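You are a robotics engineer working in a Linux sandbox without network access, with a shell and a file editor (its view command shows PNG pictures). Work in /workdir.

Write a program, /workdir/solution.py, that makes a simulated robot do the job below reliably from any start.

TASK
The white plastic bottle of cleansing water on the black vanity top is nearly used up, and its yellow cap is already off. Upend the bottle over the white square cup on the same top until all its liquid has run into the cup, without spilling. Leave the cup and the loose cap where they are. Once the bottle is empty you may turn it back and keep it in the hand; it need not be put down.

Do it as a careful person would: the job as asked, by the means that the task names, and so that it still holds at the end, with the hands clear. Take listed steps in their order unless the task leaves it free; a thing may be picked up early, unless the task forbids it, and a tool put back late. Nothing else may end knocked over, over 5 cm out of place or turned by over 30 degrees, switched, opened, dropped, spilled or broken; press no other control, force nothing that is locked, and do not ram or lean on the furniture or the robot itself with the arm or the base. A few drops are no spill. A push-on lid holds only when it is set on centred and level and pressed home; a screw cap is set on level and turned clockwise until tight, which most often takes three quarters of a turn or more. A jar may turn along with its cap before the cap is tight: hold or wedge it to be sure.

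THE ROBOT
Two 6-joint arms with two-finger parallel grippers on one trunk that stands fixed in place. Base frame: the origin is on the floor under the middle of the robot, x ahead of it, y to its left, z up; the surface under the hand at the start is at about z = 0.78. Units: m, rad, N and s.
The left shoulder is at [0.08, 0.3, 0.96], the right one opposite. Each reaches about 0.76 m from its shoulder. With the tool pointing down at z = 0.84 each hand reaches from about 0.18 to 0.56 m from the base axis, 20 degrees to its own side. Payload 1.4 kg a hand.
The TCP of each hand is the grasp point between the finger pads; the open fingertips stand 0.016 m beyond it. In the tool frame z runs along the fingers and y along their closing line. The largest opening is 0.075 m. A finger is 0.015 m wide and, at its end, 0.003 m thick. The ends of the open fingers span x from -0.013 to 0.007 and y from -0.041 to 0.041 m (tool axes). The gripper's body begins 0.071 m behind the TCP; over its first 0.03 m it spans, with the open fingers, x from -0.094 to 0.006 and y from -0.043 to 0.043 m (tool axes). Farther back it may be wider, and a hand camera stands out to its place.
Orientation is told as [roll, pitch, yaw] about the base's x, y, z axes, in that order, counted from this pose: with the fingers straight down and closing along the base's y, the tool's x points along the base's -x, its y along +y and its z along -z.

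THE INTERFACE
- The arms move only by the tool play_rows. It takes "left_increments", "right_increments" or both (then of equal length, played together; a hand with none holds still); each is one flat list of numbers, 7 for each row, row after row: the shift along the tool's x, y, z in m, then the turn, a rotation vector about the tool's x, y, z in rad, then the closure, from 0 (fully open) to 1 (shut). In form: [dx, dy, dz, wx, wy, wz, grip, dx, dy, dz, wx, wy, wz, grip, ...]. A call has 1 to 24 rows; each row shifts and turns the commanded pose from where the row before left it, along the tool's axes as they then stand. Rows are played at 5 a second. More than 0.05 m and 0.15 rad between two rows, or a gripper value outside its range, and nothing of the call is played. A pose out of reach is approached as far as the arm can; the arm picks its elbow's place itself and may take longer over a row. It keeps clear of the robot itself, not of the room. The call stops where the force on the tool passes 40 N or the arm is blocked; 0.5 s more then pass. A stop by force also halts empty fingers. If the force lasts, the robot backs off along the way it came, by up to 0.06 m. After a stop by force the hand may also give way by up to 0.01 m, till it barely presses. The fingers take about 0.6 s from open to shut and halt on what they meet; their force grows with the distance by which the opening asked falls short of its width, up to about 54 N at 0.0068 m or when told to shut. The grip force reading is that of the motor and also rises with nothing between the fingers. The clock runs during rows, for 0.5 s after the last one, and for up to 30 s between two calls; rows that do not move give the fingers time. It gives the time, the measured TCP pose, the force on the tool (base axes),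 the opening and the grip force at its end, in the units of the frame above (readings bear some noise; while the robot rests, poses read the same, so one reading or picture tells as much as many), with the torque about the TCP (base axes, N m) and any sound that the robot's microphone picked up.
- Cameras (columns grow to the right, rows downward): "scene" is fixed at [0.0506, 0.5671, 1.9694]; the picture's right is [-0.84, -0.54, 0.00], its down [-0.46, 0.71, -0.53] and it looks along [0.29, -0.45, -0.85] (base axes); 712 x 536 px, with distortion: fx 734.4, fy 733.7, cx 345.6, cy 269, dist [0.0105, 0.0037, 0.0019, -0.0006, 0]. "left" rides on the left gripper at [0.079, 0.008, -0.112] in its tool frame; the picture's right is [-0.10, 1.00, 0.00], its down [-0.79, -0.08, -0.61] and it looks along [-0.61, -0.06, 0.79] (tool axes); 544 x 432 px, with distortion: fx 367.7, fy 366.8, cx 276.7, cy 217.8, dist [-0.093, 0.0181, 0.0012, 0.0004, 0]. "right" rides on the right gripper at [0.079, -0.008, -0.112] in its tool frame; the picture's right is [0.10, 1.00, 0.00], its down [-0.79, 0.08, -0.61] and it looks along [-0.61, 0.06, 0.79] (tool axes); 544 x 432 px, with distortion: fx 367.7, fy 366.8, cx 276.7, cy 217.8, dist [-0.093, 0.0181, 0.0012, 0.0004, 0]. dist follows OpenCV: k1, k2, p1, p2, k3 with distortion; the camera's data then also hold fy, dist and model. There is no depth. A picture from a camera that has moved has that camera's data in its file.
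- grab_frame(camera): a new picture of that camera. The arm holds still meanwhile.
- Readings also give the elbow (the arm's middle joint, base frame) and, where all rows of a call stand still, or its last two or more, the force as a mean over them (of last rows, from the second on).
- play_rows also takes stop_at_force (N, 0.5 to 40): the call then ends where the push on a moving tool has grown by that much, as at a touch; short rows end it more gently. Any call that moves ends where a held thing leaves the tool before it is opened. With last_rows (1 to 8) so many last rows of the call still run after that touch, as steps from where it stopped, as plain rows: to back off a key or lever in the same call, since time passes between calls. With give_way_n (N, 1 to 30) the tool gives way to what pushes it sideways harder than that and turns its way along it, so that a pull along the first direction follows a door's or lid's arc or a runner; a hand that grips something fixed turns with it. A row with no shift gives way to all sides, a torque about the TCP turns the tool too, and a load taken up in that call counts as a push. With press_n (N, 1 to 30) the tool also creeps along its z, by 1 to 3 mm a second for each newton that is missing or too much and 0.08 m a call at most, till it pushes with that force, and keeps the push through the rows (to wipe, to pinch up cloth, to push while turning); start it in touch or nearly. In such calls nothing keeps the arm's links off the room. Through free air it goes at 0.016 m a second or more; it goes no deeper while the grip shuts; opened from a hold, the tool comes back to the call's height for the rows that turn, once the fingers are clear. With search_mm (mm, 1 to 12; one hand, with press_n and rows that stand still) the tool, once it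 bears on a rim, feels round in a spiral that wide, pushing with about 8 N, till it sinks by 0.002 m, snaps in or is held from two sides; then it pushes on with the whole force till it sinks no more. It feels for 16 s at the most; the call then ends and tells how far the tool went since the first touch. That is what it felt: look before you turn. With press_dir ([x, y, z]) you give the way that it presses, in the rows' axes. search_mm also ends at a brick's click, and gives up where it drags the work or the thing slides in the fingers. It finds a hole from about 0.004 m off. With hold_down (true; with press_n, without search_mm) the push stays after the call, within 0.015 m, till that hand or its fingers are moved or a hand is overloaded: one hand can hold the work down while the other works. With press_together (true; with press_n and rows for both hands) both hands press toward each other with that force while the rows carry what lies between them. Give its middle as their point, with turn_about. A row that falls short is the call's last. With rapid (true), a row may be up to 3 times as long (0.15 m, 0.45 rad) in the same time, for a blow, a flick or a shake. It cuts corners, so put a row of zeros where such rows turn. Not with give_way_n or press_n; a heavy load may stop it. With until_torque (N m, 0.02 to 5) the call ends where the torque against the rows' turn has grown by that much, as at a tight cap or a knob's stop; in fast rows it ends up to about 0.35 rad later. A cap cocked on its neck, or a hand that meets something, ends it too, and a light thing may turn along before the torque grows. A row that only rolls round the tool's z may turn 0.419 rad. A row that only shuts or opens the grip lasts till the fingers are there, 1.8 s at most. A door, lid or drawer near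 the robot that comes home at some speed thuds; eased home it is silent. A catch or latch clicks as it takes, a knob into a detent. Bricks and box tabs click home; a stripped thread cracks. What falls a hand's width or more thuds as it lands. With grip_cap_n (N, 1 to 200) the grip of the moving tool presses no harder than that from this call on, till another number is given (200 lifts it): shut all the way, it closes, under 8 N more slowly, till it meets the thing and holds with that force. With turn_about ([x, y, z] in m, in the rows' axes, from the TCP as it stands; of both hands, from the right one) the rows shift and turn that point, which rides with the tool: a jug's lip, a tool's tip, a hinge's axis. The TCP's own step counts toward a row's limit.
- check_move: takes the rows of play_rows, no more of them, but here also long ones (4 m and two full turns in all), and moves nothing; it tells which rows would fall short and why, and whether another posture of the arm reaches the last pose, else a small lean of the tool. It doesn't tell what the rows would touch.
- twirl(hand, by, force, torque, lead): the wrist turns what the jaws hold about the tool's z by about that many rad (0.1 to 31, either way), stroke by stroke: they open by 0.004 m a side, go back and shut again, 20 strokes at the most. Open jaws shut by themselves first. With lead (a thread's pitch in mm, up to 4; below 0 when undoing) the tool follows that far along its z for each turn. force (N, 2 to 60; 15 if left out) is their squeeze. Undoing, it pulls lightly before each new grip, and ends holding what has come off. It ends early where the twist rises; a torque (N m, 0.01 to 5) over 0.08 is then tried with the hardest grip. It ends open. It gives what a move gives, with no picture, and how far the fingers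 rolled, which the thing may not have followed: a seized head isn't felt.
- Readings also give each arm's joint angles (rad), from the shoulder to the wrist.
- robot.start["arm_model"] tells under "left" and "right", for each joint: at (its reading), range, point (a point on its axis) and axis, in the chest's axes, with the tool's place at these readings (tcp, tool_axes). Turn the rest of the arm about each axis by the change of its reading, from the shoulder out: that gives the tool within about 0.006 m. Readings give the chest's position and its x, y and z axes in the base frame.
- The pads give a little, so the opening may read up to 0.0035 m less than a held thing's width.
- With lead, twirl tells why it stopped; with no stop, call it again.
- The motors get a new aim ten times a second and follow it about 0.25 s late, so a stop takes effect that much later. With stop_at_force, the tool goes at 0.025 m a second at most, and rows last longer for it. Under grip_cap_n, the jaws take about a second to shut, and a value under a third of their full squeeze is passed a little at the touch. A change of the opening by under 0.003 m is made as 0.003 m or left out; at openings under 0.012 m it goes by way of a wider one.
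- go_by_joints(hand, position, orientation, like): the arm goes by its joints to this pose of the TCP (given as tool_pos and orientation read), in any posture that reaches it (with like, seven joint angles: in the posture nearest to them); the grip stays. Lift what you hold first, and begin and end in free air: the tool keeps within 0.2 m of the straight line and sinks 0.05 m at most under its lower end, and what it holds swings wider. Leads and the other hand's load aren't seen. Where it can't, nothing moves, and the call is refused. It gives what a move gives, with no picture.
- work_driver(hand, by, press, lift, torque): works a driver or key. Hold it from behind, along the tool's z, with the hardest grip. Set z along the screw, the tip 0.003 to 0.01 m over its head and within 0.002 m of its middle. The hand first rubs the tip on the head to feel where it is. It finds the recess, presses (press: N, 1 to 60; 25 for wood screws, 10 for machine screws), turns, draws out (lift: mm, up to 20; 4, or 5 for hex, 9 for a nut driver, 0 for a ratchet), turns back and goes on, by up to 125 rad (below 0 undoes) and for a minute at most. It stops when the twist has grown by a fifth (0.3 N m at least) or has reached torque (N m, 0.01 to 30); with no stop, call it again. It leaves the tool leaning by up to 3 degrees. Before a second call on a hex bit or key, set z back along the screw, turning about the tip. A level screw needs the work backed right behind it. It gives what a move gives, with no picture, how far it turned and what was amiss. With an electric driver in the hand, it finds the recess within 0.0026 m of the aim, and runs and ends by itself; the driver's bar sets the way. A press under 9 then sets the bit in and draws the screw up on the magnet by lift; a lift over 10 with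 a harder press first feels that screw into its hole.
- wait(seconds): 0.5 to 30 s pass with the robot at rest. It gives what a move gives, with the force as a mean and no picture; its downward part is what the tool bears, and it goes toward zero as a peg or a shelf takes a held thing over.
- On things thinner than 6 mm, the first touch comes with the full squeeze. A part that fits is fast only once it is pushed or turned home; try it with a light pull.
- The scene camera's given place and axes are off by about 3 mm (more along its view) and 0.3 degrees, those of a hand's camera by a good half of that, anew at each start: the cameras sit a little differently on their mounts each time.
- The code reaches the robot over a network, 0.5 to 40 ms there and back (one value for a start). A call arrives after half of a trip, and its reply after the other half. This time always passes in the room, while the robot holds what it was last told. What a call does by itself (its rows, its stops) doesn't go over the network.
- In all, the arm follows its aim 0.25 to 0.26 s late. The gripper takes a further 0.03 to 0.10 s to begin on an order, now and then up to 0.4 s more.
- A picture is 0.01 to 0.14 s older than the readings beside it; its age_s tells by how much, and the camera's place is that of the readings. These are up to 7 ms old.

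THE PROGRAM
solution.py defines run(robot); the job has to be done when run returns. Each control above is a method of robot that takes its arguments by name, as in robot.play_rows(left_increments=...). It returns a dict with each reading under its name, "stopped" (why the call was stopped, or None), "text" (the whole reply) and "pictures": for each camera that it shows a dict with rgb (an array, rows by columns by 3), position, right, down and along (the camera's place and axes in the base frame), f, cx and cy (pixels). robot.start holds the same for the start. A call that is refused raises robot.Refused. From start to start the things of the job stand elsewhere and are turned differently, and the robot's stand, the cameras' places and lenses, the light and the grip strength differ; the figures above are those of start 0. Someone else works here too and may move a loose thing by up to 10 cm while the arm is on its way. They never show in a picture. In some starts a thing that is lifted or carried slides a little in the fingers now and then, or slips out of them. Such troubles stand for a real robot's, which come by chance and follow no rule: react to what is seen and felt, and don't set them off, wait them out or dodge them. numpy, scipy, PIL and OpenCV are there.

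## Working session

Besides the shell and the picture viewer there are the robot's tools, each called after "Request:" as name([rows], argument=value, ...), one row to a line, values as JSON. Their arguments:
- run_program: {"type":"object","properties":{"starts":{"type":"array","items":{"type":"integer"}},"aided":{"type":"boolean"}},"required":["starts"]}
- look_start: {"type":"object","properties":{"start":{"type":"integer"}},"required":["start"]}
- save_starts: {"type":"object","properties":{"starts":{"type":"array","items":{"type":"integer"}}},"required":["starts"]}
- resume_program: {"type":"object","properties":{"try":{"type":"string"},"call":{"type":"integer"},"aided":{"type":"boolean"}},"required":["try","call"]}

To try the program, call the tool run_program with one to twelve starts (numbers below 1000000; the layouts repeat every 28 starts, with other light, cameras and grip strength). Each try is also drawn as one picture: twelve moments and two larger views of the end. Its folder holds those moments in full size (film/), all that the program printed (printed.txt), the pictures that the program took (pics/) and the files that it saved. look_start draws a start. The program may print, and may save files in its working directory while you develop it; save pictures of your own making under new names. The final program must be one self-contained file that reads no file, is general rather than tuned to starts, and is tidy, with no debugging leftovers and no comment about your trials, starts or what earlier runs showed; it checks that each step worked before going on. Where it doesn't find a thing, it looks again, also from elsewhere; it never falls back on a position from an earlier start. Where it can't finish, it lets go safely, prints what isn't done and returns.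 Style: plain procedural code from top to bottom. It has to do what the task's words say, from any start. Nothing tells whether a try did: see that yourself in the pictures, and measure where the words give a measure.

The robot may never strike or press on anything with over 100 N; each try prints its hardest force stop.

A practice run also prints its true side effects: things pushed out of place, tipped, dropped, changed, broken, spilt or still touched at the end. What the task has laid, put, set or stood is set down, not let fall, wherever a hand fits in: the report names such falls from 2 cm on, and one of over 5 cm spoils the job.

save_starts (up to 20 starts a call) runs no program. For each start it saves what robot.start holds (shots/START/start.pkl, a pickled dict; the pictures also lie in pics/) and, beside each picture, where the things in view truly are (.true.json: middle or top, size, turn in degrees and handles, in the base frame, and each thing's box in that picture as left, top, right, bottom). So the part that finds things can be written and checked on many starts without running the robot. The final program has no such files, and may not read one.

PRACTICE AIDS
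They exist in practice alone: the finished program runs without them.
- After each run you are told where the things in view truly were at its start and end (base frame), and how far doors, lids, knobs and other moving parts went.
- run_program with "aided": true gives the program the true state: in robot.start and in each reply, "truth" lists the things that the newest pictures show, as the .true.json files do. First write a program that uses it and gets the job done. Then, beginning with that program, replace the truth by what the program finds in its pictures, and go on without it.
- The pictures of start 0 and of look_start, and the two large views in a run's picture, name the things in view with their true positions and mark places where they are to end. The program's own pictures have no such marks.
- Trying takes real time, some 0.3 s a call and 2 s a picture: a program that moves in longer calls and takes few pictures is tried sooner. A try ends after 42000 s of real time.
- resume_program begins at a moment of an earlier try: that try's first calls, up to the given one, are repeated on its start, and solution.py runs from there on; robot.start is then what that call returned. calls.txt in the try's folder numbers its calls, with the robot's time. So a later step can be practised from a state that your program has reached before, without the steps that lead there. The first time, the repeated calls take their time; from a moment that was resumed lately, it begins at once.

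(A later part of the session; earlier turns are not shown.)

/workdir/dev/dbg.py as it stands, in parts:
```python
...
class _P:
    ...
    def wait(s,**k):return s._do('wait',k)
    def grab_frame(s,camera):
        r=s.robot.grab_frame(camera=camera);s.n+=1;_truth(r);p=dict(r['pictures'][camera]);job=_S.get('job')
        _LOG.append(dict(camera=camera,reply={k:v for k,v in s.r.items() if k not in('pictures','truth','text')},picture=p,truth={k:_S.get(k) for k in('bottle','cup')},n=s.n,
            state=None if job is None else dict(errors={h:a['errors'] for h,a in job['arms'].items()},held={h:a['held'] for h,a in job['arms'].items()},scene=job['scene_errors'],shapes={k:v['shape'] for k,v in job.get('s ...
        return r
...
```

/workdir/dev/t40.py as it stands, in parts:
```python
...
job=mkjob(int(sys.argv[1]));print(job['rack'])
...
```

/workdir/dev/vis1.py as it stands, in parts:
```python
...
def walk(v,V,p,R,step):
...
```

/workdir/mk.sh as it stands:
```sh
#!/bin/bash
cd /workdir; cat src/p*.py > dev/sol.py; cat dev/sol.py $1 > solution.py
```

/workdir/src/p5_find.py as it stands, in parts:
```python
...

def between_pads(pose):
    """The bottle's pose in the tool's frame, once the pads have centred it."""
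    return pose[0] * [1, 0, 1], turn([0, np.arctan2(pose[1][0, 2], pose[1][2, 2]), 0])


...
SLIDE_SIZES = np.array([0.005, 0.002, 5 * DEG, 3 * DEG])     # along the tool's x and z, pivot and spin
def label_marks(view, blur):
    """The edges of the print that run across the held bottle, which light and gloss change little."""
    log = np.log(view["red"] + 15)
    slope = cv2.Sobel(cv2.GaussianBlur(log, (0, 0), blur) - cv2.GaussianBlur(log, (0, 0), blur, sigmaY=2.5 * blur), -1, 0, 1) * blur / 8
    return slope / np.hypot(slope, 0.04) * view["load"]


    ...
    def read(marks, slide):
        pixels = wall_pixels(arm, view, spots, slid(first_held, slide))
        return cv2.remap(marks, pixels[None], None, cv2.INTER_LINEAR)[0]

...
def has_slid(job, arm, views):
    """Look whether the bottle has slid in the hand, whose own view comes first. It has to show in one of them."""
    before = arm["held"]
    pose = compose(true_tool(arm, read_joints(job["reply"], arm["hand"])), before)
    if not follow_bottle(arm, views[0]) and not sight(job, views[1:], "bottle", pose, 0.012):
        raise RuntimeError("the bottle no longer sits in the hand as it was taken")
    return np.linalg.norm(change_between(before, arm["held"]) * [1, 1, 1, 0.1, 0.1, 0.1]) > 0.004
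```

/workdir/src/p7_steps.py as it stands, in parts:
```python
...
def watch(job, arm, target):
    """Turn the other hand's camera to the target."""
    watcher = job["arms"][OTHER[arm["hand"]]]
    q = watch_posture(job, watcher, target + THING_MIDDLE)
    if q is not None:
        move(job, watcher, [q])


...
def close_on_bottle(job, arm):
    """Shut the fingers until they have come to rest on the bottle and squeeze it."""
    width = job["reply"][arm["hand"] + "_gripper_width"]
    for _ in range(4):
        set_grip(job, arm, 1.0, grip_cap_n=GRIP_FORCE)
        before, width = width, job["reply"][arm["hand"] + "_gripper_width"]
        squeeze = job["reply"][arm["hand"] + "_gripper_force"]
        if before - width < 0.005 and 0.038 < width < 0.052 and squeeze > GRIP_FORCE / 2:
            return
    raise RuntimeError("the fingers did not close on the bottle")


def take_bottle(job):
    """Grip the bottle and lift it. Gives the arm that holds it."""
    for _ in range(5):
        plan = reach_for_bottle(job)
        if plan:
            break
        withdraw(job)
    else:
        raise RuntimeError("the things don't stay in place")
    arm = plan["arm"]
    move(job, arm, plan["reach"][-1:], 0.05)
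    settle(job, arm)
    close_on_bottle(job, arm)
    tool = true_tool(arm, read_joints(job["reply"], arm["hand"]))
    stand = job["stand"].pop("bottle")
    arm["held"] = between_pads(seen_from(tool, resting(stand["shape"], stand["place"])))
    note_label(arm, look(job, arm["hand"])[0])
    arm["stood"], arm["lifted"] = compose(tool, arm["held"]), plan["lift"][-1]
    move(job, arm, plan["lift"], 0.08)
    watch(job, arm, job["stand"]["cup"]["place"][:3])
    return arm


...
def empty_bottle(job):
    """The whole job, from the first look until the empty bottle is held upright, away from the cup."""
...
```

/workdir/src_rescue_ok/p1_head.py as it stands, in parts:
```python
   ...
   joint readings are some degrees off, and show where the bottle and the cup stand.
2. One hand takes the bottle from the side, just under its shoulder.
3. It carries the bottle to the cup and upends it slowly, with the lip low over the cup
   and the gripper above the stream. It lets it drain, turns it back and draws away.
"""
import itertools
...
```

```bash
cd /workdir && python - <<'E'
def sub(f,a,b):
    s=open(f).read();assert s.count(a)==1,(f,a,s.count(a));open(f,'w').write(s.replace(a,b))
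f='src/p5_find.py'
sub(f,'''    """Look whether the bottle has slid in the hand, whose own view comes first. It has to show in one of them."""
''','''    """Look whether the bottle has slid in the hand, whose own view comes first. The hold has to be sound."""
''')
sub(f,'''        raise RuntimeError("the bottle no longer sits in the hand as it was taken")
''','''        raise RuntimeError("the bottle no longer sits in the hand as it was taken")
    down, out, _, _ = arm["slide"] * SLIDE_SIZES
    if down > 0.008 or out > 0.005:
        raise RuntimeError("the bottle has slid to the edge of the pads")
''')
sub(f,'''    slope = cv2.Sobel(cv2.GaussianBlur(log, (0, 0), blur) - cv2.GaussianBlur(log, (0, 0), blur, sigmaY=2.5 * blur), -1, 0, 1) * blur / 8
''','''    detail = cv2.GaussianBlur(log, (0, 0), blur) - cv2.GaussianBlur(log, (0, 0), blur, sigmaY=2.5 * blur)
    slope = cv2.Sobel(detail, -1, 0, 1) * blur / 8
''')
sub(f,'''def between_pads(pose):''','''# ---------------------------------------------------------------- following the bottle in the hand

def between_pads(pose):''')
f='src/p7_steps.py'
sub(f,'''    for _ in range(4):
        try:
            empty_bottle(job)''','''    for _ in range(5):
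        try:
            empty_bottle(job)''')
sub('src/p1_head.py','''2. One hand takes the bottle from the side, just under its shoulder.
3. It carries the bottle to the cup and upends it slowly, with the lip low over the cup
   and the gripper above the stream. It lets it drain, turns it back and draws away.
''','''2. One hand takes the bottle from the side, just under its shoulder. The other one watches.
3. It carries the bottle to the cup and upends it, with the lip low over the cup and the
   gripper above the stream. It lets it drain, turns it back and draws away.

Each step is checked by looking. After any trouble the hands put down what they hold, draw
back and begin anew; a bottle that has fallen over is then picked up as it lies.
''')
E
./mk.sh; awk 'length>120{print FILENAME": "FNR": "length}' solution.py; python -m pyflakes solution.py 2>&1 | head; python - <<'E'
import ast,re,collections
s=open('/workdir/solution.py').read();t=ast.parse(s)
names=[]
for n in t.body:
    if isinstance(n,ast.FunctionDef):names.append(n.name)
    elif isinstance(n,ast.Assign):names+=[x.id for tg in n.targets for x in ast.walk(tg) if isinstance(x,ast.Name)]
    elif isinstance(n,(ast.Import,ast.ImportFrom)):names+=[a.asname or a.name for a in n.names]
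use=collections.Counter(x.id for x in ast.walk(t) if isinstance(x,ast.Name) and isinstance(x.ctx,ast.Load))
print('unused',[n for n in names if not use[n]])
for f in ast.walk(t):
    if isinstance(f,ast.FunctionDef):
        ld={x.id for x in ast.walk(f) if isinstance(x,ast.Name) and isinstance(x.ctx,ast.Load)}
        st={x.id for x in ast.walk(f) if isinstance(x,ast.Name) and isinstance(x.ctx,ast.Store)}|{a.arg for a in f.args.args}
        if st-ld-{'_'}:print(f.name,st-ld-{'_'})
E
```

```text
python3.13: No module named pyflakes
unused ['run']
watch_posture {'job'}
```

```bash
cd /workdir && sed -i 's/watch_posture(job, /watch_posture(/g; s/watch_posture(job,/watch_posture(/g' src/p*.py dev/t*.py && python - <<'E'
def sub(f,a,b):
    s=open(f).read();assert s.count(a)==1,(f,a,s.count(a));open(f,'w').write(s.replace(a,b))
f='src/p7_steps.py'
sub(f,'''    stand = job["stand"].pop("bottle")
''','''    stand = job["stand"].pop("bottle")
    if stand["shape"] == "fallen bottle":
        print("The bottle lay on its side, so some liquid may have run out on the top.")
''')
E
./mk.sh; grep -n "watch_posture" solution.py; python dev/t13.py 7 8; wc solution.py; md5sum solution.py
```

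```text
597:def watch_posture(arm, target=(0.52, 0.0, 0.83)):
617:    for q in [*postures, watch_posture(arm)]:
923:    room = min(clearance(job, arm, [watch_posture(arm), *postures[:2]], things=THINGS),
1031:    q = watch_posture(watcher, target + THING_MIDDLE)
1204:        if np.abs(arm["q"] - watch_posture(arm))[:3].max() > 0.3:
1210:            move(job, arm, [watch_posture(arm)])
7 [ 0.51 -0.03] [0.65 0.08]  | l G7 0:1.5 P 46:6.0t139 52:6.5t137 (2) CTrue | r G7 0:1.6 P  (0) 0.5
 1231  7419 59045 solution.py
7cf4cef8ab226a1cde04d577805c4b34  solution.py
```

Request:
run_program(starts=[100,101,102,103,104,105,106,107,108,109])

```text
start 100: the program ran to its end; ended at 131 s after 89 calls; force stops 0; side effects: none; picture: runs/030_start100/film.png
truly, at the start (base frame, m): micellar water bottle middle [0.618, 0.081, 0.846], turned -77.0 degrees; square cup middle [0.531, 0.03, 0.826], turned -166.0 degrees; glass plate middle [0.557, -0.409, 0.782], turned -88.0 degrees; wide vanity drawer middle [0.472, -0.257, 0.682], slid to 0.024 (shut 0.0, open 0.281); contour palette lid middle [0.413, -0.325, 0.662], turned to -0.0 degrees (shut 0.0, open 130.0); contour palette middle [0.413, -0.325, 0.653], turned -99.0 degrees; blush palette lid middle [0.404, -0.175, 0.662], turned to -0.0 degrees (shut 0.0, open 130.0); blush palette middle [0.404, -0.175, 0.653], turned -84.0 degrees; top vanity drawer middle [0.492, 0.082, 0.653], slid to 0.0 (shut 0.0, open 0.281); foundation cap middle [0.742, 0.208, 0.911], turned -90.0 degrees; foundation bottle middle [0.742, 0.208, 0.862], turned -90.0 degrees; mirror colour key middle [0.747, -0.37, 0.789], slid to -0.0 (shut 0.0, open 0.002); mirror power key middle [0.747, -0.406, 0.789],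 slid to -0.0 (shut 0.0, open 0.002); concealer tube cap middle [0.746, 0.156, 0.913], turned -90.0 degrees; mirror dimmer key middle [0.747, -0.442, 0.789], slid to -0.0 (shut 0.0, open 0.002); lid middle [0.64, 0.01, 0.789], turned -90.0 degrees
truly, at the end (base frame, m): micellar water bottle middle [0.615, 0.078, 0.975], turned -78.0 degrees; square cup middle [0.531, 0.03, 0.826], turned -166.0 degrees; eye pencil middle [0.748, 0.106, 1.026], turned -90.0 degrees; brow pencil middle [0.766, 0.055, 1.021], turned -90.0 degrees; blush stick cap middle [0.746, 0.077, 0.897], turned -90.0 degrees; pencil tub middle [0.775, 0.079, 1.007], turned -90.0 degrees; cosmetics rack middle [0.777, 0.092, 1.025], turned -90.0 degrees; concealer tube cap middle [0.746, 0.156, 0.913], turned -90.0 degrees; eye pencil cap middle [0.748, 0.142, 1.073], turned -90.0 degrees; night cream cap middle [0.744, 0.011, 0.891], turned -90.0 degrees; mascara tube middle [0.784, 0.11, 1.03], turned -90.0 degrees; lip gloss middle [0.784, 0.048, 1.024], turned -90.0 degrees; brow pencil cap middle [0.766, 0.025, 1.063], turned -90.0 degrees; concealer tube middle [0.746, 0.126, 0.866], turned -90.0 degrees; blush stick middle [0.746, 0.077, 0.856], turned -90.0 degrees; trinket box middle [0.775, -0.017, 0.996], turned -90.0 degrees
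truly, parts that move: wide vanity drawer slides from 0 (shut) to 281 (open) mm: 24 at the start, 24 to 24 on the way, 24 at the end; contour palette lid turns from 0 (shut) to 130 (open) degrees: -0 at the start, -0 to -0 on the way, -0 at the end; blush palette lid turns from 0 (shut) to 130 (open) degrees: -0 at the start, -0 to -0 on the way, -0 at the end; top vanity drawer slides from 0 (shut) to 281 (open) mm: 0 at the start, 0 to 0 on the way, 0 at the end; mirror colour key slides from 0 (shut) to 2 (open) mm: -0 at the start, -0 to -0 on the way, -0 at the end; mirror power key slides from 0 (shut) to 2 (open) mm: -0 at the start, -0 to -0 on the way, -0 at the end; mirror dimmer key slides from 0 (shut) to 2 (open) mm: -0 at the start, -0 to -0 on the way, -0 at the end; end vanity drawer slides from 0 (shut) to 281 (open) mm: 0 at the start, 0 to 0 on the way, 0 at the end
Done: the bottle was upended over the cup and has drained.

start 101: the program ran to its end; ended at 128 s after 87 calls; force stops 0; side effects: none; picture: runs/030_start101/film.png
truly, at the start (base frame, m): micellar water bottle middle [0.632, -0.061, 0.846], turned -158.0 degrees; square cup middle [0.433, 0.104, 0.826], turned -36.0 degrees; glass plate middle [0.557, -0.409, 0.782], turned -88.0 degrees; wide vanity drawer middle [0.472, -0.257, 0.682], slid to 0.024 (shut 0.0, open 0.281); contour palette lid middle [0.413, -0.325, 0.662], turned to -0.0 degrees (shut 0.0, open 130.0); blush palette lid middle [0.404, -0.175, 0.662], turned to -0.0 degrees (shut 0.0, open 130.0); top vanity drawer middle [0.492, 0.082, 0.653], slid to 0.0 (shut 0.0, open 0.281); mirror colour key middle [0.747, -0.37, 0.789], slid to -0.0 (shut 0.0, open 0.002); mirror power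 key middle [0.747, -0.406, 0.789], slid to -0.0 (shut 0.0, open 0.002); mirror dimmer key middle [0.747, -0.442, 0.789], slid to -0.0 (shut 0.0, open 0.002); lid middle [0.64, 0.01, 0.789], turned -90.0 degrees; wedge perfume bottle middle [0.767, -0.182, 0.822], turned -90.0 degrees; end vanity drawer middle [0.498, -0.624, 0.682], slid to 0.0 (shut 0.0, open 0.281); cuticle oil bottle middle [0.766, -0.141, 0.834], turned -90.0 degrees; eyeshadow palette middle [0.76, 0.142, 0.784], turned -89.0 degrees; primer cap middle [0.8, 0.19, 0.927], turned -90.0 degrees
truly, at the end (base frame, m): micellar water bottle middle [0.626, -0.055, 0.97], turned -167.0 degrees; square cup middle [0.433, 0.104, 0.826], turned -36.0 degrees; serum cap middle [0.74, -0.039, 0.906], turned -90.0 degrees; trinket box middle [0.775, -0.017, 0.996], turned -90.0 degrees; night cream cap middle [0.744, 0.011, 0.891], turned -90.0 degrees; trinket box lid middle [0.775, -0.017, 1.029], turned to -0.0 degrees (shut 0.0, open 95.0); serum bottle middle [0.74, -0.039, 0.857], turned -90.0 degrees; brow pencil cap middle [0.766, 0.025, 1.063], turned -90.0 degrees; toner cap middle [0.802, -0.018, 0.939], turned -90.0 degrees; night cream jar middle [0.744, 0.011, 0.852], turned -90.0 degrees; lip gloss middle [0.784, 0.048, 1.024], turned -90.0 degrees; blush stick cap middle [0.746, 0.077, 0.897], turned -90.0 degrees; lid middle [0.64, 0.01, 0.789], turned -90.0 degrees; eye pencil middle [0.748, 0.106, 1.026], turned -90.0 degrees; cuticle oil cap middle [0.766, -0.141, 0.864], turned -90.0 degrees; pencil tub middle [0.775, 0.079, 1.007], turned -90.0 degrees
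truly, parts that move: wide vanity drawer slides from 0 (shut) to 281 (open) mm: 24 at the start, 24 to 24 on the way, 24 at the end; contour palette lid turns from 0 (shut) to 130 (open) degrees: -0 at the start, -0 to -0 on the way, -0 at the end; blush palette lid turns from 0 (shut) to 130 (open) degrees: -0 at the start, -0 to -0 on the way, -0 at the end; top vanity drawer slides from 0 (shut) to 281 (open) mm: 0 at the start, 0 to 0 on the way, 0 at the end; mirror colour key slides from 0 (shut) to 2 (open) mm: -0 at the start, -0 to -0 on the way, -0 at the end; mirror power key slides from 0 (shut) to 2 (open) mm: -0 at the start, -0 to -0 on the way, -0 at the end; mirror dimmer key slides from 0 (shut) to 2 (open) mm: -0 at the start, -0 to -0 on the way, -0 at the end; end vanity drawer slides from 0 (shut) to 281 (open) mm: 0 at the start, 0 to 0 on the way, 0 at the end
Done: the bottle was upended over the cup and has drained.

start 102: the program ran to its end; ended at 133 s after 92 calls; force stops 0; side effects: none; picture: runs/030_start102/film.png
truly, at the start (base frame, m): micellar water bottle middle [0.671, -0.035, 0.846], turned 9.0 degrees; square cup middle [0.564, 0.103, 0.826], turned 29.0 degrees; blush palette lid middle [0.504, -0.275, 0.662], turned to -0.0 degrees (shut 0.0, open 130.0); wide vanity drawer middle [0.572, -0.357, 0.682], slid to 0.024 (shut 0.0, open 0.281); contour palette lid middle [0.513, -0.425, 0.662], turned to -0.0 degrees (shut 0.0, open 130.0); glass plate middle [0.657, -0.509, 0.782], turned -88.0 degrees; top vanity drawer middle [0.592, -0.018, 0.653], slid to 0.0 (shut 0.0, open 0.281); lid middle [0.74, -0.09, 0.789], turned -90.0 degrees
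truly, at the end (base frame, m): micellar water bottle middle [0.672, -0.033, 0.973], turned 11.0 degrees; square cup middle [0.564, 0.103, 0.826], turned 29.0 degrees; eye pencil middle [0.848, 0.006, 1.026], turned -90.0 degrees; blush stick cap middle [0.846, -0.023, 0.897], turned -90.0 degrees; night cream cap middle [0.844, -0.089, 0.891], turned -90.0 degrees; pencil tub middle [0.875, -0.021, 1.007], turned -90.0 degrees; concealer tube cap middle [0.846, 0.056, 0.913], turned -90.0 degrees; lid middle [0.74, -0.09, 0.789], turned -90.0 degrees; cosmetics rack middle [0.877, -0.008, 1.025], turned -90.0 degrees; eye pencil cap middle [0.848, 0.042, 1.073], turned -90.0 degrees; serum cap middle [0.84, -0.139, 0.906], turned -90.0 degrees; brow pencil cap middle [0.866, -0.075, 1.063], turned -90.0 degrees; blush stick middle [0.846, -0.023, 0.856], turned -90.0 degrees; mascara tube middle [0.884, 0.01, 1.03], turned -90.0 degrees; concealer tube middle [0.846, 0.026, 0.866], turned -90.0 degrees; trinket box middle [0.875, -0.117, 0.996], turned -90.0 degrees
truly, parts that move: blush palette lid turns from 0 (shut) to 130 (open) degrees: -0 at the start, -0 to -0 on the way, -0 at the end; wide vanity drawer slides from 0 (shut) to 281 (open) mm: 24 at the start, 24 to 24 on the way, 24 at the end; contour palette lid turns from 0 (shut) to 130 (open) degrees: -0 at the start, -0 to -0 on the way, -0 at the end; top vanity drawer slides from 0 (shut) to 281 (open) mm: 0 at the start, 0 to 0 on the way, 0 at the end; palette lid turns from 0 (shut) to 130 (open) degrees: -0 at the start, -0 to -0 on the way, -0 at the end
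Done: the bottle was upended over the cup and has drained.

start 103: the program ran to its end; ended at 131 s after 88 calls; force stops 0; side effects: none; picture: runs/030_start103/film.png
truly, at the start (base frame, m): micellar water bottle middle [0.53, -0.105, 0.846], turned -14.0 degrees; square cup middle [0.553, 0.105, 0.826], turned -148.0 degrees; blush palette lid middle [0.504, -0.275, 0.662], turned to -0.0 degrees (shut 0.0, open 130.0); wide vanity drawer middle [0.572, -0.357, 0.682], slid to 0.024 (shut 0.0, open 0.281); contour palette lid middle [0.513, -0.425, 0.662], turned to -0.0 degrees (shut 0.0, open 130.0); glass plate middle [0.657, -0.509, 0.782], turned -88.0 degrees; lid middle [0.74, -0.09, 0.789], turned -90.0 degrees; top vanity drawer middle [0.592, -0.018, 0.653], slid to 0.0 (shut 0.0, open 0.281)
truly, at the end (base frame, m): micellar water bottle middle [0.53, -0.1, 0.968], turned -19.0 degrees; square cup middle [0.553, 0.105, 0.826], turned -148.0 degrees; lid middle [0.74, -0.09, 0.789], turned -90.0 degrees; serum cap middle [0.84, -0.139, 0.906], turned -90.0 degrees; night cream cap middle [0.844, -0.089, 0.891], turned -90.0 degrees; eye pencil middle [0.848, 0.006, 1.026], turned -90.0 degrees; blush stick cap middle [0.846, -0.023, 0.897], turned -90.0 degrees; serum bottle middle [0.84, -0.139, 0.857], turned -90.0 degrees; night cream jar middle [0.844, -0.089, 0.852], turned -90.0 degrees; top vanity drawer middle [0.592, -0.018, 0.653], slid to 0.0 (shut 0.0, open 0.281); brow pencil middle [0.866, -0.045, 1.021], turned -90.0 degrees; trinket box middle [0.875, -0.117, 0.996], turned -90.0 degrees; brow pencil cap middle [0.866, -0.075, 1.063], turned -90.0 degrees; trinket box lid middle [0.875, -0.117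, 1.029], turned to -0.0 degrees (shut 0.0, open 95.0); blush stick middle [0.846, -0.023, 0.856], turned -90.0 degrees; pencil tub middle [0.875, -0.021, 1.007], turned -90.0 degrees
truly, parts that move: blush palette lid turns from 0 (shut) to 130 (open) degrees: -0 at the start, -0 to -0 on the way, -0 at the end; wide vanity drawer slides from 0 (shut) to 281 (open) mm: 24 at the start, 24 to 24 on the way, 24 at the end; contour palette lid turns from 0 (shut) to 130 (open) degrees: -0 at the start, -0 to -0 on the way, -0 at the end; top vanity drawer slides from 0 (shut) to 281 (open) mm: 0 at the start, 0 to 0 on the way, 0 at the end; palette lid turns from 0 (shut) to 130 (open) degrees: -0 at the start, -0 to -0 on the way, -0 at the end; lash case lid turns from 0 (shut) to 100 (open) degrees: -0 at the start, -0 to -0 on the way, -0 at the end; trinket box lid turns from 0 (shut) to 95 (open) degrees: -0 at the start, -0 to -0 on the way, -0 at the end
Done: the bottle was upended over the cup and has drained.

start 104: the program ran to its end; ended at 128 s after 88 calls; force stops 0; side effects: none; picture: runs/030_start104/film.png
truly, at the start (base frame, m): micellar water bottle middle [0.388, -0.067, 0.846], turned 171.0 degrees; square cup middle [0.595, 0.12, 0.826], turned -90.0 degrees; wide vanity drawer middle [0.472, -0.307, 0.682], slid to 0.024 (shut 0.0, open 0.281); blush palette lid middle [0.404, -0.225, 0.662], turned to -0.0 degrees (shut 0.0, open 130.0); contour palette lid middle [0.413, -0.375, 0.662], turned to -0.0 degrees (shut 0.0, open 130.0); blush palette middle [0.404, -0.225, 0.653], turned -84.0 degrees; contour palette middle [0.413, -0.375, 0.653], turned -99.0 degrees; glass plate middle [0.557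, -0.459, 0.782], turned -88.0 degrees; top vanity drawer middle [0.492, 0.032, 0.653], slid to 0.0 (shut 0.0, open 0.281); lid middle [0.64, -0.04, 0.789], turned -90.0 degrees; foundation cap middle [0.742, 0.158, 0.911], turned -90.0 degrees; foundation bottle middle [0.742, 0.158, 0.862], turned -90.0 degrees; wedge perfume bottle middle [0.767, -0.232, 0.822], turned -90.0 degrees; cuticle oil cap middle [0.766, -0.191, 0.864], turned -90.0 degrees; cuticle oil bottle middle [0.766, -0.191, 0.834], turned -90.0 degrees; concealer tube cap middle [0.746, 0.106, 0.913], turned -90.0 degrees
truly, at the end (base frame, m): micellar water bottle middle [0.389, -0.067, 0.972], turned 158.0 degrees; square cup middle [0.595, 0.12, 0.826], turned -90.0 degrees; lid middle [0.64, -0.04, 0.789], turned -90.0 degrees; serum cap middle [0.74, -0.089, 0.906], turned -90.0 degrees; top vanity drawer middle [0.492, 0.032, 0.653], slid to 0.0 (shut 0.0, open 0.281); night cream cap middle [0.744, -0.039, 0.891], turned -90.0 degrees; serum bottle middle [0.74, -0.089, 0.857], turned -90.0 degrees; eye pencil middle [0.748, 0.056, 1.026], turned -90.0 degrees; blush stick cap middle [0.746, 0.027, 0.897], turned -90.0 degrees; night cream jar middle [0.744, -0.039, 0.852], turned -90.0 degrees; trinket box middle [0.775, -0.067, 0.996], turned -90.0 degrees; brow pencil middle [0.766, 0.005, 1.021], turned -90.0 degrees; brow pencil cap middle [0.766, -0.025, 1.063], turned -90.0 degrees; trinket box lid middle [0.775, -0.067, 1.029], turned to -0.0 degrees (shut 0.0, open 95.0); wide vanity drawer middle [0.472, -0.307, 0.682], slid to 0.024 (shut 0.0, open 0.281); blush stick middle [0.746, 0.027, 0.856], turned -90.0 degrees
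truly, parts that move: wide vanity drawer slides from 0 (shut) to 281 (open) mm: 24 at the start, 24 to 24 on the way, 24 at the end; blush palette lid turns from 0 (shut) to 130 (open) degrees: -0 at the start, -0 to -0 on the way, -0 at the end; contour palette lid turns from 0 (shut) to 130 (open) degrees: -0 at the start, -0 to -0 on the way, -0 at the end; top vanity drawer slides from 0 (shut) to 281 (open) mm: 0 at the start, 0 to 0 on the way, 0 at the end; mirror colour key slides from 0 (shut) to 2 (open) mm: -0 at the start, -0 to -0 on the way, -0 at the end; mirror power key slides from 0 (shut) to 2 (open) mm: -0 at the start, -0 to -0 on the way, -0 at the end; trinket box lid turns from 0 (shut) to 95 (open) degrees: -0 at the start, -0 to -0 on the way, -0 at the end; second vanity drawer slides from 0 (shut) to 281 (open) mm: 0 at the start, 0 to 0 on the way, 0 at the end
Done: the bottle was upended over the cup and has drained.

start 105: the program ran to its end; ended at 133 s after 90 calls; force stops 0; side effects: polish remover does not stay where it was left; picture: runs/030_start105/film.png
truly, at the start (base frame, m): micellar water bottle middle [0.544, -0.107, 0.846], turned -44.0 degrees; square cup middle [0.601, 0.049, 0.826], turned 148.0 degrees; blush palette lid middle [0.504, -0.275, 0.662], turned to -0.0 degrees (shut 0.0, open 130.0); wide vanity drawer middle [0.572, -0.357, 0.682], slid to 0.024 (shut 0.0, open 0.281); contour palette lid middle [0.513, -0.425, 0.662], turned to -0.0 degrees (shut 0.0, open 130.0); glass plate middle [0.657, -0.509, 0.782], turned -88.0 degrees; water jug middle [0.56, 0.66, 0.83], turned -70.0 degrees; lid middle [0.74, -0.09, 0.789], turned -90.0 degrees; top vanity drawer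 middle [0.592, -0.018, 0.653], slid to 0.0 (shut 0.0, open 0.281); rinsing bowl middle [0.385, 0.735, 0.825], turned -90.0 degrees
truly, at the end (base frame, m): micellar water bottle middle [0.548, -0.114, 0.971], turned -56.0 degrees; square cup middle [0.601, 0.049, 0.826], turned 148.0 degrees; lid middle [0.74, -0.09, 0.789], turned -90.0 degrees; serum cap middle [0.84, -0.139, 0.906], turned -90.0 degrees; night cream cap middle [0.844, -0.089, 0.891], turned -90.0 degrees; eye pencil middle [0.848, 0.006, 1.026], turned -90.0 degrees; blush stick cap middle [0.846, -0.023, 0.897], turned -90.0 degrees; serum bottle middle [0.84, -0.139, 0.857], turned -90.0 degrees; night cream jar middle [0.844, -0.089, 0.852], turned -90.0 degrees; trinket box middle [0.875, -0.117, 0.996], turned -90.0 degrees; brow pencil cap middle [0.866, -0.075, 1.063], turned -90.0 degrees; trinket box lid middle [0.875, -0.117, 1.029], turned to -0.0 degrees (shut 0.0, open 95.0); top vanity drawer middle [0.592, -0.018, 0.653], slid to 0.0 (shut 0.0, open 0.281); blush stick middle [0.846, -0.023, 0.856], turned -90.0 degrees; pencil tub middle [0.875, -0.021, 1.007], turned -90.0 degrees; cosmetics rack middle [0.877, -0.008, 1.025], turned -90.0 degrees
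truly, parts that move: blush palette lid turns from 0 (shut) to 130 (open) degrees: -0 at the start, -0 to -0 on the way, -0 at the end; wide vanity drawer slides from 0 (shut) to 281 (open) mm: 24 at the start, 24 to 24 on the way, 24 at the end; contour palette lid turns from 0 (shut) to 130 (open) degrees: -0 at the start, -0 to -0 on the way, -0 at the end; top vanity drawer slides from 0 (shut) to 281 (open) mm: 0 at the start, 0 to 0 on the way, 0 at the end; palette lid turns from 0 (shut) to 130 (open) degrees: -0 at the start, -0 to -0 on the way, -0 at the end; lash case lid turns from 0 (shut) to 100 (open) degrees: -0 at the start, -0 to -0 on the way, -0 at the end; trinket box lid turns from 0 (shut) to 95 (open) degrees: -0 at the start, -0 to -0 on the way, -0 at the end
Done: the bottle was upended over the cup and has drained.

start 106: the program ran to its end; ended at 121 s after 83 calls; force stops 0; side effects: none; picture: runs/030_start106/film.png
truly, at the start (base frame, m): micellar water bottle middle [0.42, -0.105, 0.846], turned -173.0 degrees; square cup middle [0.405, 0.135, 0.826], turned -23.0 degrees; wide vanity drawer middle [0.472, -0.307, 0.682], slid to 0.024 (shut 0.0, open 0.281); blush palette lid middle [0.404, -0.225, 0.662], turned to -0.0 degrees (shut 0.0, open 130.0); contour palette lid middle [0.413, -0.375, 0.662], turned to -0.0 degrees (shut 0.0, open 130.0); blush palette middle [0.404, -0.225, 0.653], turned -84.0 degrees; contour palette middle [0.413, -0.375, 0.653], turned -99.0 degrees; glass plate middle [0.557, -0.459, 0.782], turned -88.0 degrees; lid middle [0.64, -0.04, 0.789], turned -90.0 degrees; top vanity drawer middle [0.492, 0.032, 0.653], slid to 0.0 (shut 0.0, open 0.281); foundation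 cap middle [0.742, 0.158, 0.911], turned -90.0 degrees; foundation bottle middle [0.742, 0.158, 0.862], turned -90.0 degrees; wedge perfume bottle middle [0.767, -0.232, 0.822], turned -90.0 degrees; cuticle oil cap middle [0.766, -0.191, 0.864], turned -90.0 degrees; cuticle oil bottle middle [0.766, -0.191, 0.834], turned -90.0 degrees; concealer tube cap middle [0.746, 0.106, 0.913], turned -90.0 degrees
truly, at the end (base frame, m): micellar water bottle middle [0.421, -0.104, 0.971], turned -172.0 degrees; square cup middle [0.405, 0.135, 0.826], turned -23.0 degrees; lid middle [0.64, -0.04, 0.789], turned -90.0 degrees; serum cap middle [0.74, -0.089, 0.906], turned -90.0 degrees; blush palette lid middle [0.404, -0.225, 0.662], turned to -0.0 degrees (shut 0.0, open 130.0); night cream cap middle [0.744, -0.039, 0.891], turned -90.0 degrees; serum bottle middle [0.74, -0.089, 0.857], turned -90.0 degrees; night cream jar middle [0.744, -0.039, 0.852], turned -90.0 degrees; trinket box middle [0.775, -0.067, 0.996], turned -90.0 degrees; top vanity drawer middle [0.492, 0.032, 0.653], slid to 0.0 (shut 0.0, open 0.281); blush stick cap middle [0.746, 0.027, 0.897], turned -90.0 degrees; trinket box lid middle [0.775, -0.067, 1.029], turned to -0.0 degrees (shut 0.0, open 95.0); wide vanity drawer middle [0.472, -0.307, 0.682], slid to 0.024 (shut 0.0, open 0.281); brow pencil cap middle [0.766, -0.025, 1.063], turned -90.0 degrees; blush stick middle [0.746, 0.027, 0.856], turned -90.0 degrees; cuticle oil cap middle [0.766, -0.191, 0.864], turned -90.0 degrees
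truly, parts that move: wide vanity drawer slides from 0 (shut) to 281 (open) mm: 24 at the start, 24 to 24 on the way, 24 at the end; blush palette lid turns from 0 (shut) to 130 (open) degrees: -0 at the start, -0 to -0 on the way, -0 at the end; contour palette lid turns from 0 (shut) to 130 (open) degrees: -0 at the start, -0 to -0 on the way, -0 at the end; top vanity drawer slides from 0 (shut) to 281 (open) mm: 0 at the start, 0 to 0 on the way, 0 at the end; mirror colour key slides from 0 (shut) to 2 (open) mm: -0 at the start, -0 to -0 on the way, -0 at the end; mirror power key slides from 0 (shut) to 2 (open) mm: -0 at the start, -0 to -0 on the way, -0 at the end; lash case lid turns from 0 (shut) to 100 (open) degrees: -0 at the start, -0 to -0 on the way, -0 at the end; trinket box lid turns from 0 (shut) to 95 (open) degrees: -0 at the start, -0 to -0 on the way, -0 at the end
Done: the bottle was upended over the cup and has drained.

start 107: the program ran to its end; ended at 124 s after 85 calls; force stops 0; side effects: none; picture: runs/030_start107/film.png
truly, at the start (base frame, m): micellar water bottle middle [0.621, -0.002, 0.846], turned -123.0 degrees; square cup middle [0.477, -0.075, 0.826], turned 144.0 degrees; blush palette lid middle [0.454, -0.275, 0.662], turned to -0.0 degrees (shut 0.0, open 130.0); wide vanity drawer middle [0.522, -0.357, 0.682], slid to 0.024 (shut 0.0, open 0.281); contour palette lid middle [0.463, -0.425, 0.662], turned to -0.0 degrees (shut 0.0, open 130.0); glass plate middle [0.607, -0.509, 0.782], turned -88.0 degrees; lid middle [0.69, -0.09, 0.789], turned -90.0 degrees; water jug middle [0.51, 0.66, 0.83], turned -70.0 degrees; top vanity drawer middle [0.542, -0.018, 0.653], slid to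 0.0 (shut 0.0, open 0.281); cuticle oil cap middle [0.816, -0.241, 0.864], turned -90.0 degrees; wedge perfume bottle middle [0.817, -0.282, 0.822], turned -90.0 degrees; serum cap middle [0.79, -0.139, 0.906], turned -90.0 degrees; serum bottle middle [0.79, -0.139, 0.857], turned -90.0 degrees; cuticle oil bottle middle [0.816, -0.241, 0.834], turned -90.0 degrees; lash case lid middle [0.817, -0.199, 0.818], turned to -0.0 degrees (shut 0.0, open 100.0); lash case middle [0.817, -0.199, 0.806], turned -90.0 degrees
truly, at the end (base frame, m): micellar water bottle middle [0.617, -0.007, 0.971], turned -128.0 degrees; square cup middle [0.477, -0.075, 0.826], turned 144.0 degrees; eye pencil middle [0.798, 0.006, 1.026], turned -90.0 degrees; blush stick cap middle [0.796, -0.023, 0.897], turned -90.0 degrees; concealer tube cap middle [0.796, 0.056, 0.913], turned -90.0 degrees; brow pencil middle [0.816, -0.045, 1.021], turned -90.0 degrees; eye pencil cap middle [0.798, 0.042, 1.073], turned -90.0 degrees; pencil tub middle [0.825, -0.021, 1.007], turned -90.0 degrees; cosmetics rack middle [0.827, -0.008, 1.025], turned -90.0 degrees; night cream cap middle [0.794, -0.089, 0.891], turned -90.0 degrees; concealer tube middle [0.796, 0.026, 0.866], turned -90.0 degrees; foundation cap middle [0.792, 0.108, 0.911], turned -90.0 degrees; lid middle [0.69, -0.09, 0.789], turned -90.0 degrees; mascara tube middle [0.834, 0.01, 1.03], turned -90.0 degrees; blush stick middle [0.796, -0.023, 0.856], turned -90.0 degrees; lip gloss middle [0.834, -0.052, 1.024], turned -90.0 degrees
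truly, parts that move: blush palette lid turns from 0 (shut) to 130 (open) degrees: -0 at the start, -0 to -0 on the way, -0 at the end; wide vanity drawer slides from 0 (shut) to 281 (open) mm: 24 at the start, 24 to 24 on the way, 24 at the end; contour palette lid turns from 0 (shut) to 130 (open) degrees: -0 at the start, -0 to -0 on the way, -0 at the end; top vanity drawer slides from 0 (shut) to 281 (open) mm: 0 at the start, 0 to 0 on the way, 0 at the end; lash case lid turns from 0 (shut) to 100 (open) degrees: -0 at the start, -0 to -0 on the way, -0 at the end; mirror colour key slides from 0 (shut) to 2 (open) mm: -0 at the start, -0 to -0 on the way, -0 at the end; trinket box lid turns from 0 (shut) to 95 (open) degrees: -0 at the start, -0 to -0 on the way, -0 at the end; palette lid turns from 0 (shut) to 130 (open) degrees: -0 at the start, -0 to -0 on the way, -0 at the end
Done: the bottle was upended over the cup and has drained.

start 108: the program ran to its end; ended at 129 s after 87 calls; force stops 0; side effects: none; picture: runs/030_start108/film.png
truly, at the start (base frame, m): micellar water bottle middle [0.612, -0.119, 0.846], turned 22.0 degrees; square cup middle [0.59, 0.044, 0.826], turned 93.0 degrees; wide vanity drawer middle [0.472, -0.307, 0.682], slid to 0.024 (shut 0.0, open 0.281); contour palette lid middle [0.413, -0.375, 0.662], turned to -0.0 degrees (shut 0.0, open 130.0); blush palette lid middle [0.404, -0.225, 0.662], turned to -0.0 degrees (shut 0.0, open 130.0); contour palette middle [0.413, -0.375, 0.653], turned -99.0 degrees; blush palette middle [0.404, -0.225, 0.653], turned -84.0 degrees; glass plate middle [0.557, -0.459, 0.782], turned -88.0 degrees; top vanity drawer middle [0.492, 0.032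, 0.653], slid to 0.0 (shut 0.0, open 0.281); lid middle [0.64, -0.04, 0.789], turned -90.0 degrees; foundation cap middle [0.742, 0.158, 0.911], turned -90.0 degrees; foundation bottle middle [0.742, 0.158, 0.862], turned -90.0 degrees; mirror colour key middle [0.747, -0.42, 0.789], slid to -0.0 (shut 0.0, open 0.002); wedge perfume bottle middle [0.767, -0.232, 0.822], turned -90.0 degrees; cuticle oil bottle middle [0.766, -0.191, 0.834], turned -90.0 degrees; mirror power key middle [0.747, -0.456, 0.789], slid to -0.0 (shut 0.0, open 0.002)
truly, at the end (base frame, m): micellar water bottle middle [0.609, -0.116, 0.965], turned 22.0 degrees; square cup middle [0.59, 0.044, 0.826], turned 93.0 degrees; serum cap middle [0.74, -0.089, 0.906], turned -90.0 degrees; trinket box middle [0.775, -0.067, 0.996], turned -90.0 degrees; night cream cap middle [0.744, -0.039, 0.891], turned -90.0 degrees; trinket box lid middle [0.775, -0.067, 1.029], turned to -0.0 degrees (shut 0.0, open 95.0); serum bottle middle [0.74, -0.089, 0.857], turned -90.0 degrees; brow pencil cap middle [0.766, -0.025, 1.063], turned -90.0 degrees; lid middle [0.64, -0.04, 0.789], turned -90.0 degrees; night cream jar middle [0.744, -0.039, 0.852], turned -90.0 degrees; toner cap middle [0.802, -0.068, 0.939], turned -90.0 degrees; brow pencil middle [0.766, 0.005, 1.021], turned -90.0 degrees; cuticle oil cap middle [0.766, -0.191, 0.864], turned -90.0 degrees; blush stick cap middle [0.746, 0.027, 0.897], turned -90.0 degrees; eye pencil middle [0.748, 0.056, 1.026], turned -90.0 degrees; lip gloss cap middle [0.784, -0.017, 1.069], turned -90.0 degrees
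truly, parts that move: wide vanity drawer slides from 0 (shut) to 281 (open) mm: 24 at the start, 24 to 24 on the way, 24 at the end; contour palette lid turns from 0 (shut) to 130 (open) degrees: -0 at the start, -0 to -0 on the way, -0 at the end; blush palette lid turns from 0 (shut) to 130 (open) degrees: -0 at the start, -0 to -0 on the way, -0 at the end; top vanity drawer slides from 0 (shut) to 281 (open) mm: 0 at the start, 0 to 0 on the way, 0 at the end; mirror colour key slides from 0 (shut) to 2 (open) mm: -0 at the start, -0 to -0 on the way, -0 at the end; mirror power key slides from 0 (shut) to 2 (open) mm: -0 at the start, -0 to -0 on the way, -0 at the end; lash case lid turns from 0 (shut) to 100 (open) degrees: -0 at the start, -0 to -0 on the way, -0 at the end; trinket box lid turns from 0 (shut) to 95 (open) degrees: -0 at the start, -0 to -0 on the way, -0 at the end
Done: the bottle was upended over the cup and has drained.

start 109: the program ran to its end; ended at 123 s after 84 calls; force stops 0; side effects: none; picture: runs/030_start109/film.png
truly, at the start (base frame, m): micellar water bottle middle [0.478, -0.071, 0.846], turned 109.0 degrees; square cup middle [0.438, 0.047, 0.826], turned -124.0 degrees; wide vanity drawer middle [0.522, -0.307, 0.682], slid to 0.024 (shut 0.0, open 0.281); blush palette lid middle [0.454, -0.225, 0.662], turned to -0.0 degrees (shut 0.0, open 130.0); contour palette lid middle [0.463, -0.375, 0.662], turned to -0.0 degrees (shut 0.0, open 130.0); glass plate middle [0.607, -0.459, 0.782], turned -88.0 degrees; top vanity drawer middle [0.542, 0.032, 0.653], slid to 0.0 (shut 0.0, open 0.281); lid middle [0.69, -0.04, 0.789], turned -90.0 degrees
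truly, at the end (base frame, m): micellar water bottle middle [0.477, -0.07, 0.975], turned 104.0 degrees; square cup middle [0.438, 0.047, 0.826], turned -124.0 degrees; lid middle [0.69, -0.04, 0.789], turned -90.0 degrees; serum cap middle [0.79, -0.089, 0.906], turned -90.0 degrees; night cream cap middle [0.794, -0.039, 0.891], turned -90.0 degrees; serum bottle middle [0.79, -0.089, 0.857], turned -90.0 degrees; eye pencil middle [0.798, 0.056, 1.026], turned -90.0 degrees; blush stick cap middle [0.796, 0.027, 0.897], turned -90.0 degrees; night cream jar middle [0.794, -0.039, 0.852], turned -90.0 degrees; trinket box middle [0.825, -0.067, 0.996], turned -90.0 degrees; trinket box lid middle [0.825, -0.067, 1.029], turned to -0.0 degrees (shut 0.0, open 95.0); brow pencil cap middle [0.816, -0.025, 1.063], turned -90.0 degrees; top vanity drawer middle [0.542, 0.032, 0.653], slid to 0.0 (shut 0.0, open 0.281); blush palette lid middle [0.454, -0.225, 0.662], turned to -0.0 degrees (shut 0.0, open 130.0); blush stick middle [0.796, 0.027, 0.856], turned -90.0 degrees; pencil tub middle [0.825, 0.029, 1.007], turned -90.0 degrees
truly, parts that move: wide vanity drawer slides from 0 (shut) to 281 (open) mm: 24 at the start, 24 to 24 on the way, 24 at the end; blush palette lid turns from 0 (shut) to 130 (open) degrees: -0 at the start, -0 to -0 on the way, -0 at the end; contour palette lid turns from 0 (shut) to 130 (open) degrees: -0 at the start, -0 to -0 on the way, -0 at the end; top vanity drawer slides from 0 (shut) to 281 (open) mm: 0 at the start, 0 to 0 on the way, 0 at the end; mirror colour key slides from 0 (shut) to 2 (open) mm: -0 at the start, -0 to -0 on the way, -0 at the end; mirror power key slides from 0 (shut) to 2 (open) mm: -0 at the start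, -0 to -0 on the way, -0 at the end; trinket box lid turns from 0 (shut) to 95 (open) degrees: -0 at the start, -0 to -0 on the way, -0 at the end; lash case lid turns from 0 (shut) to 100 (open) degrees: -0 at the start, -0 to -0 on the way, -0 at the end
Done: the bottle was upended over the cup and has drained.
```

```bash
cd /workdir && cat runs/030_start105/printed.txt; tail -5 runs/030_start105/calls.txt; ls runs/030_start105/pics | grep png | tail -8 | tr '\n' ' '; grep -il "polish" -r runs/*/pics/*.json shots/0/pics/*.json start0/pics/*.json 2>/dev/null | head -3; cat runs/030_start105/pics/$(ls runs/030_start105/pics | grep json | tail -1) | head -c 700
```

```text
Done: the bottle was upended over the cup and has drained.
86 120.6 s wait
87 120.6 s grab_frame
88 126.2 s play_rows
89 128.9 s play_rows
90 133.4 s play_rows
088_right.png 091_left.png 092_right.png 094_left.png 095_right.png 097_left.png 098_right.png 101_left.png {"position": [0.5316, 0.0088, 1.0717], "right": [0.6964, -0.7081, 0.1162], "down": [-0.4673, -0.5705, -0.6754], "along": [0.5446, 0.4161, -0.7283], "f": 367.7, "cx": 276.7, "cy": 217.8, "fy": 366.8, "dist": [-0.093, 0.0181, 0.0012, 0.0004, 0], "model": "radial", "age_s": 0.074}
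```

View /workdir/runs/030_start105/film.png

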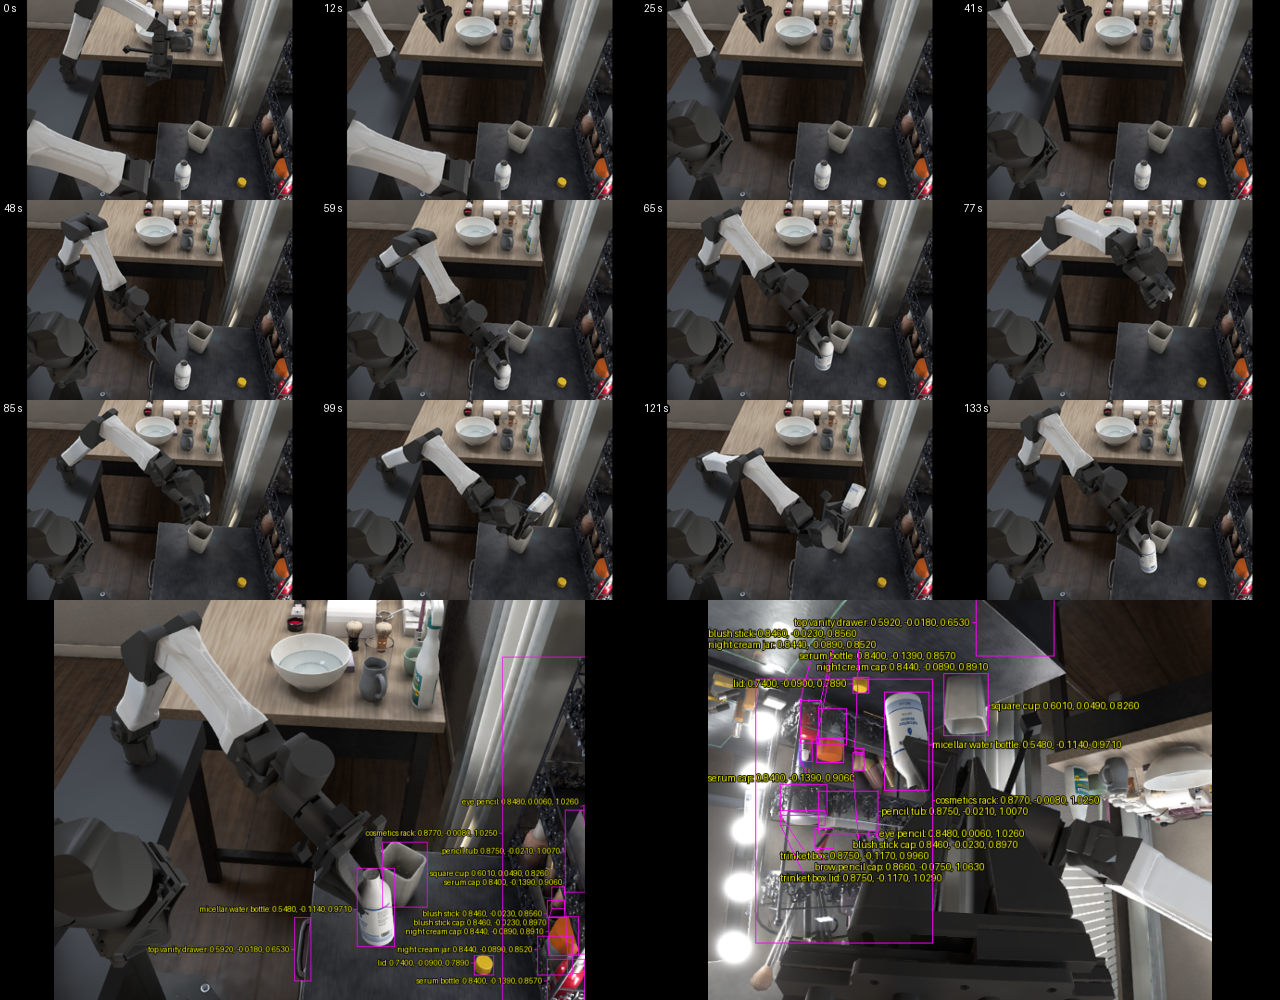

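```bash
cd /workdir && python - <<'E'
import cv2,glob,numpy as np
F=sorted(glob.glob('runs/030_start105/pics/*_left.png'));print([f[-12:-9] for f in F])
F=F[-15:];F=[F[i] for i in (0,1,3,6,8,10,12,13,14)]
ims=[]
for f in F:
    im=cv2.imread(f);cv2.putText(im,f[-12:-9],(5,25),0,.9,(0,255,255),2);ims.append(cv2.resize(im,(408,324),interpolation=cv2.INTER_AREA))
cv2.imwrite('pics/v.png',np.vstack([np.hstack(ims[i:i+3]) for i in (0,3,6)]))
E
```

```text
['000', '002', '005', '007', '009', '012', '029', '034', '039', '046', '050', '059', '063', '067', '070', '074', '077', '081', '084', '087', '091', '094', '097', '101']
```

View /workdir/pics/v.png

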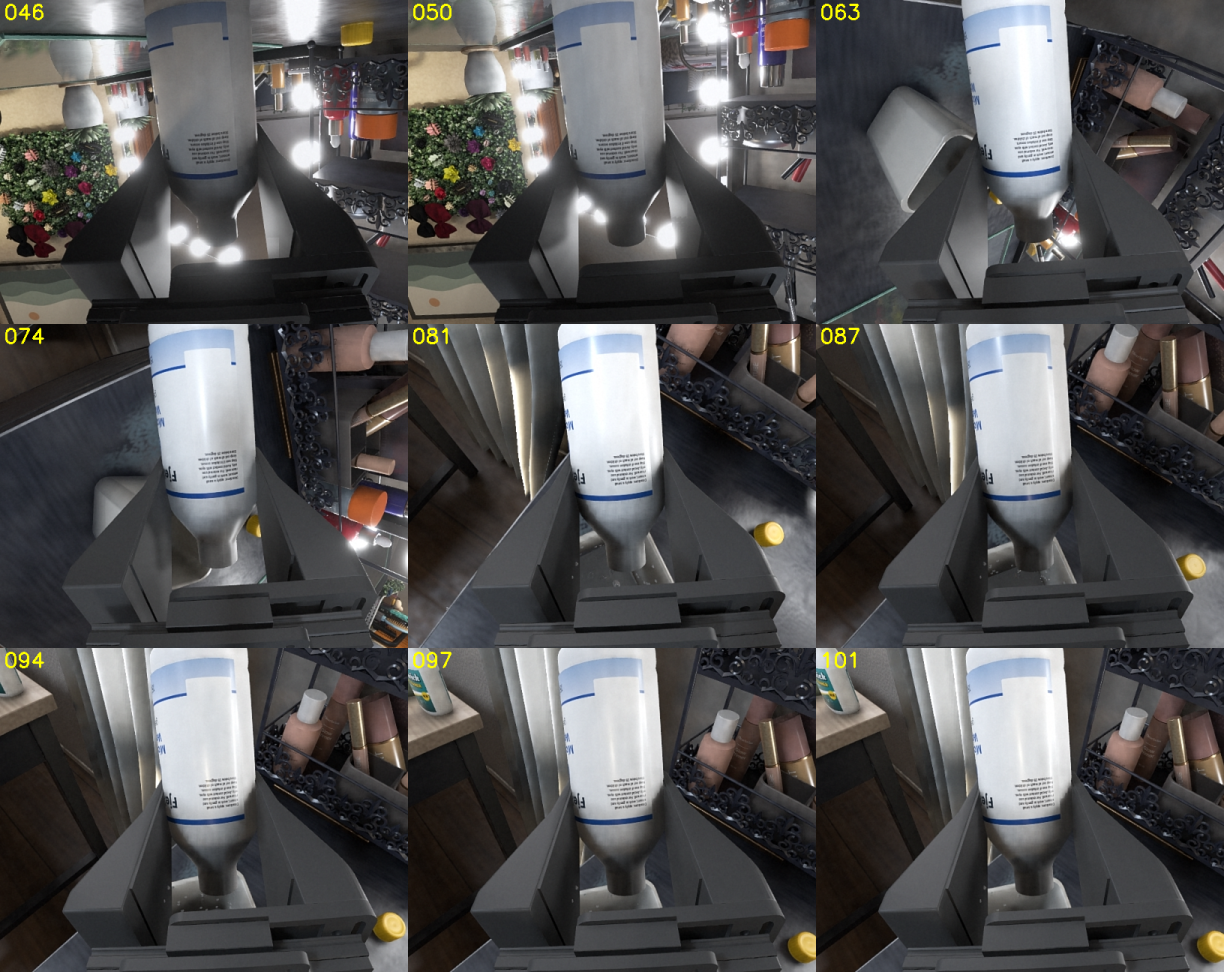

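```bash
cd /workdir && cp solution.py final_v1.py && cat > solution.py <<'E'
def run(robot):
    r=robot.start;out=[]
    def note(r):
        p=robot.grab_frame(camera='left');T=p['truth'];T=T.get('things',T) if isinstance(T,dict) else T
        b=[t for t in T if 'micellar' in t['name']]
        out.append(f"{r['time']:.1f} {r['left_tool_pos']} {r['left_orientation']} w{r['left_gripper_width']} f{r['left_gripper_force']} {[(t['centre'],t.get('tilt'),t['yaw']) for t in b]}")
    note(r)
    for s in (.5,.5,1,2,4,8):note(robot.wait(seconds=s))
    open('out.txt','w').write('\n'.join(out))
E
```

```text
(no output)
```

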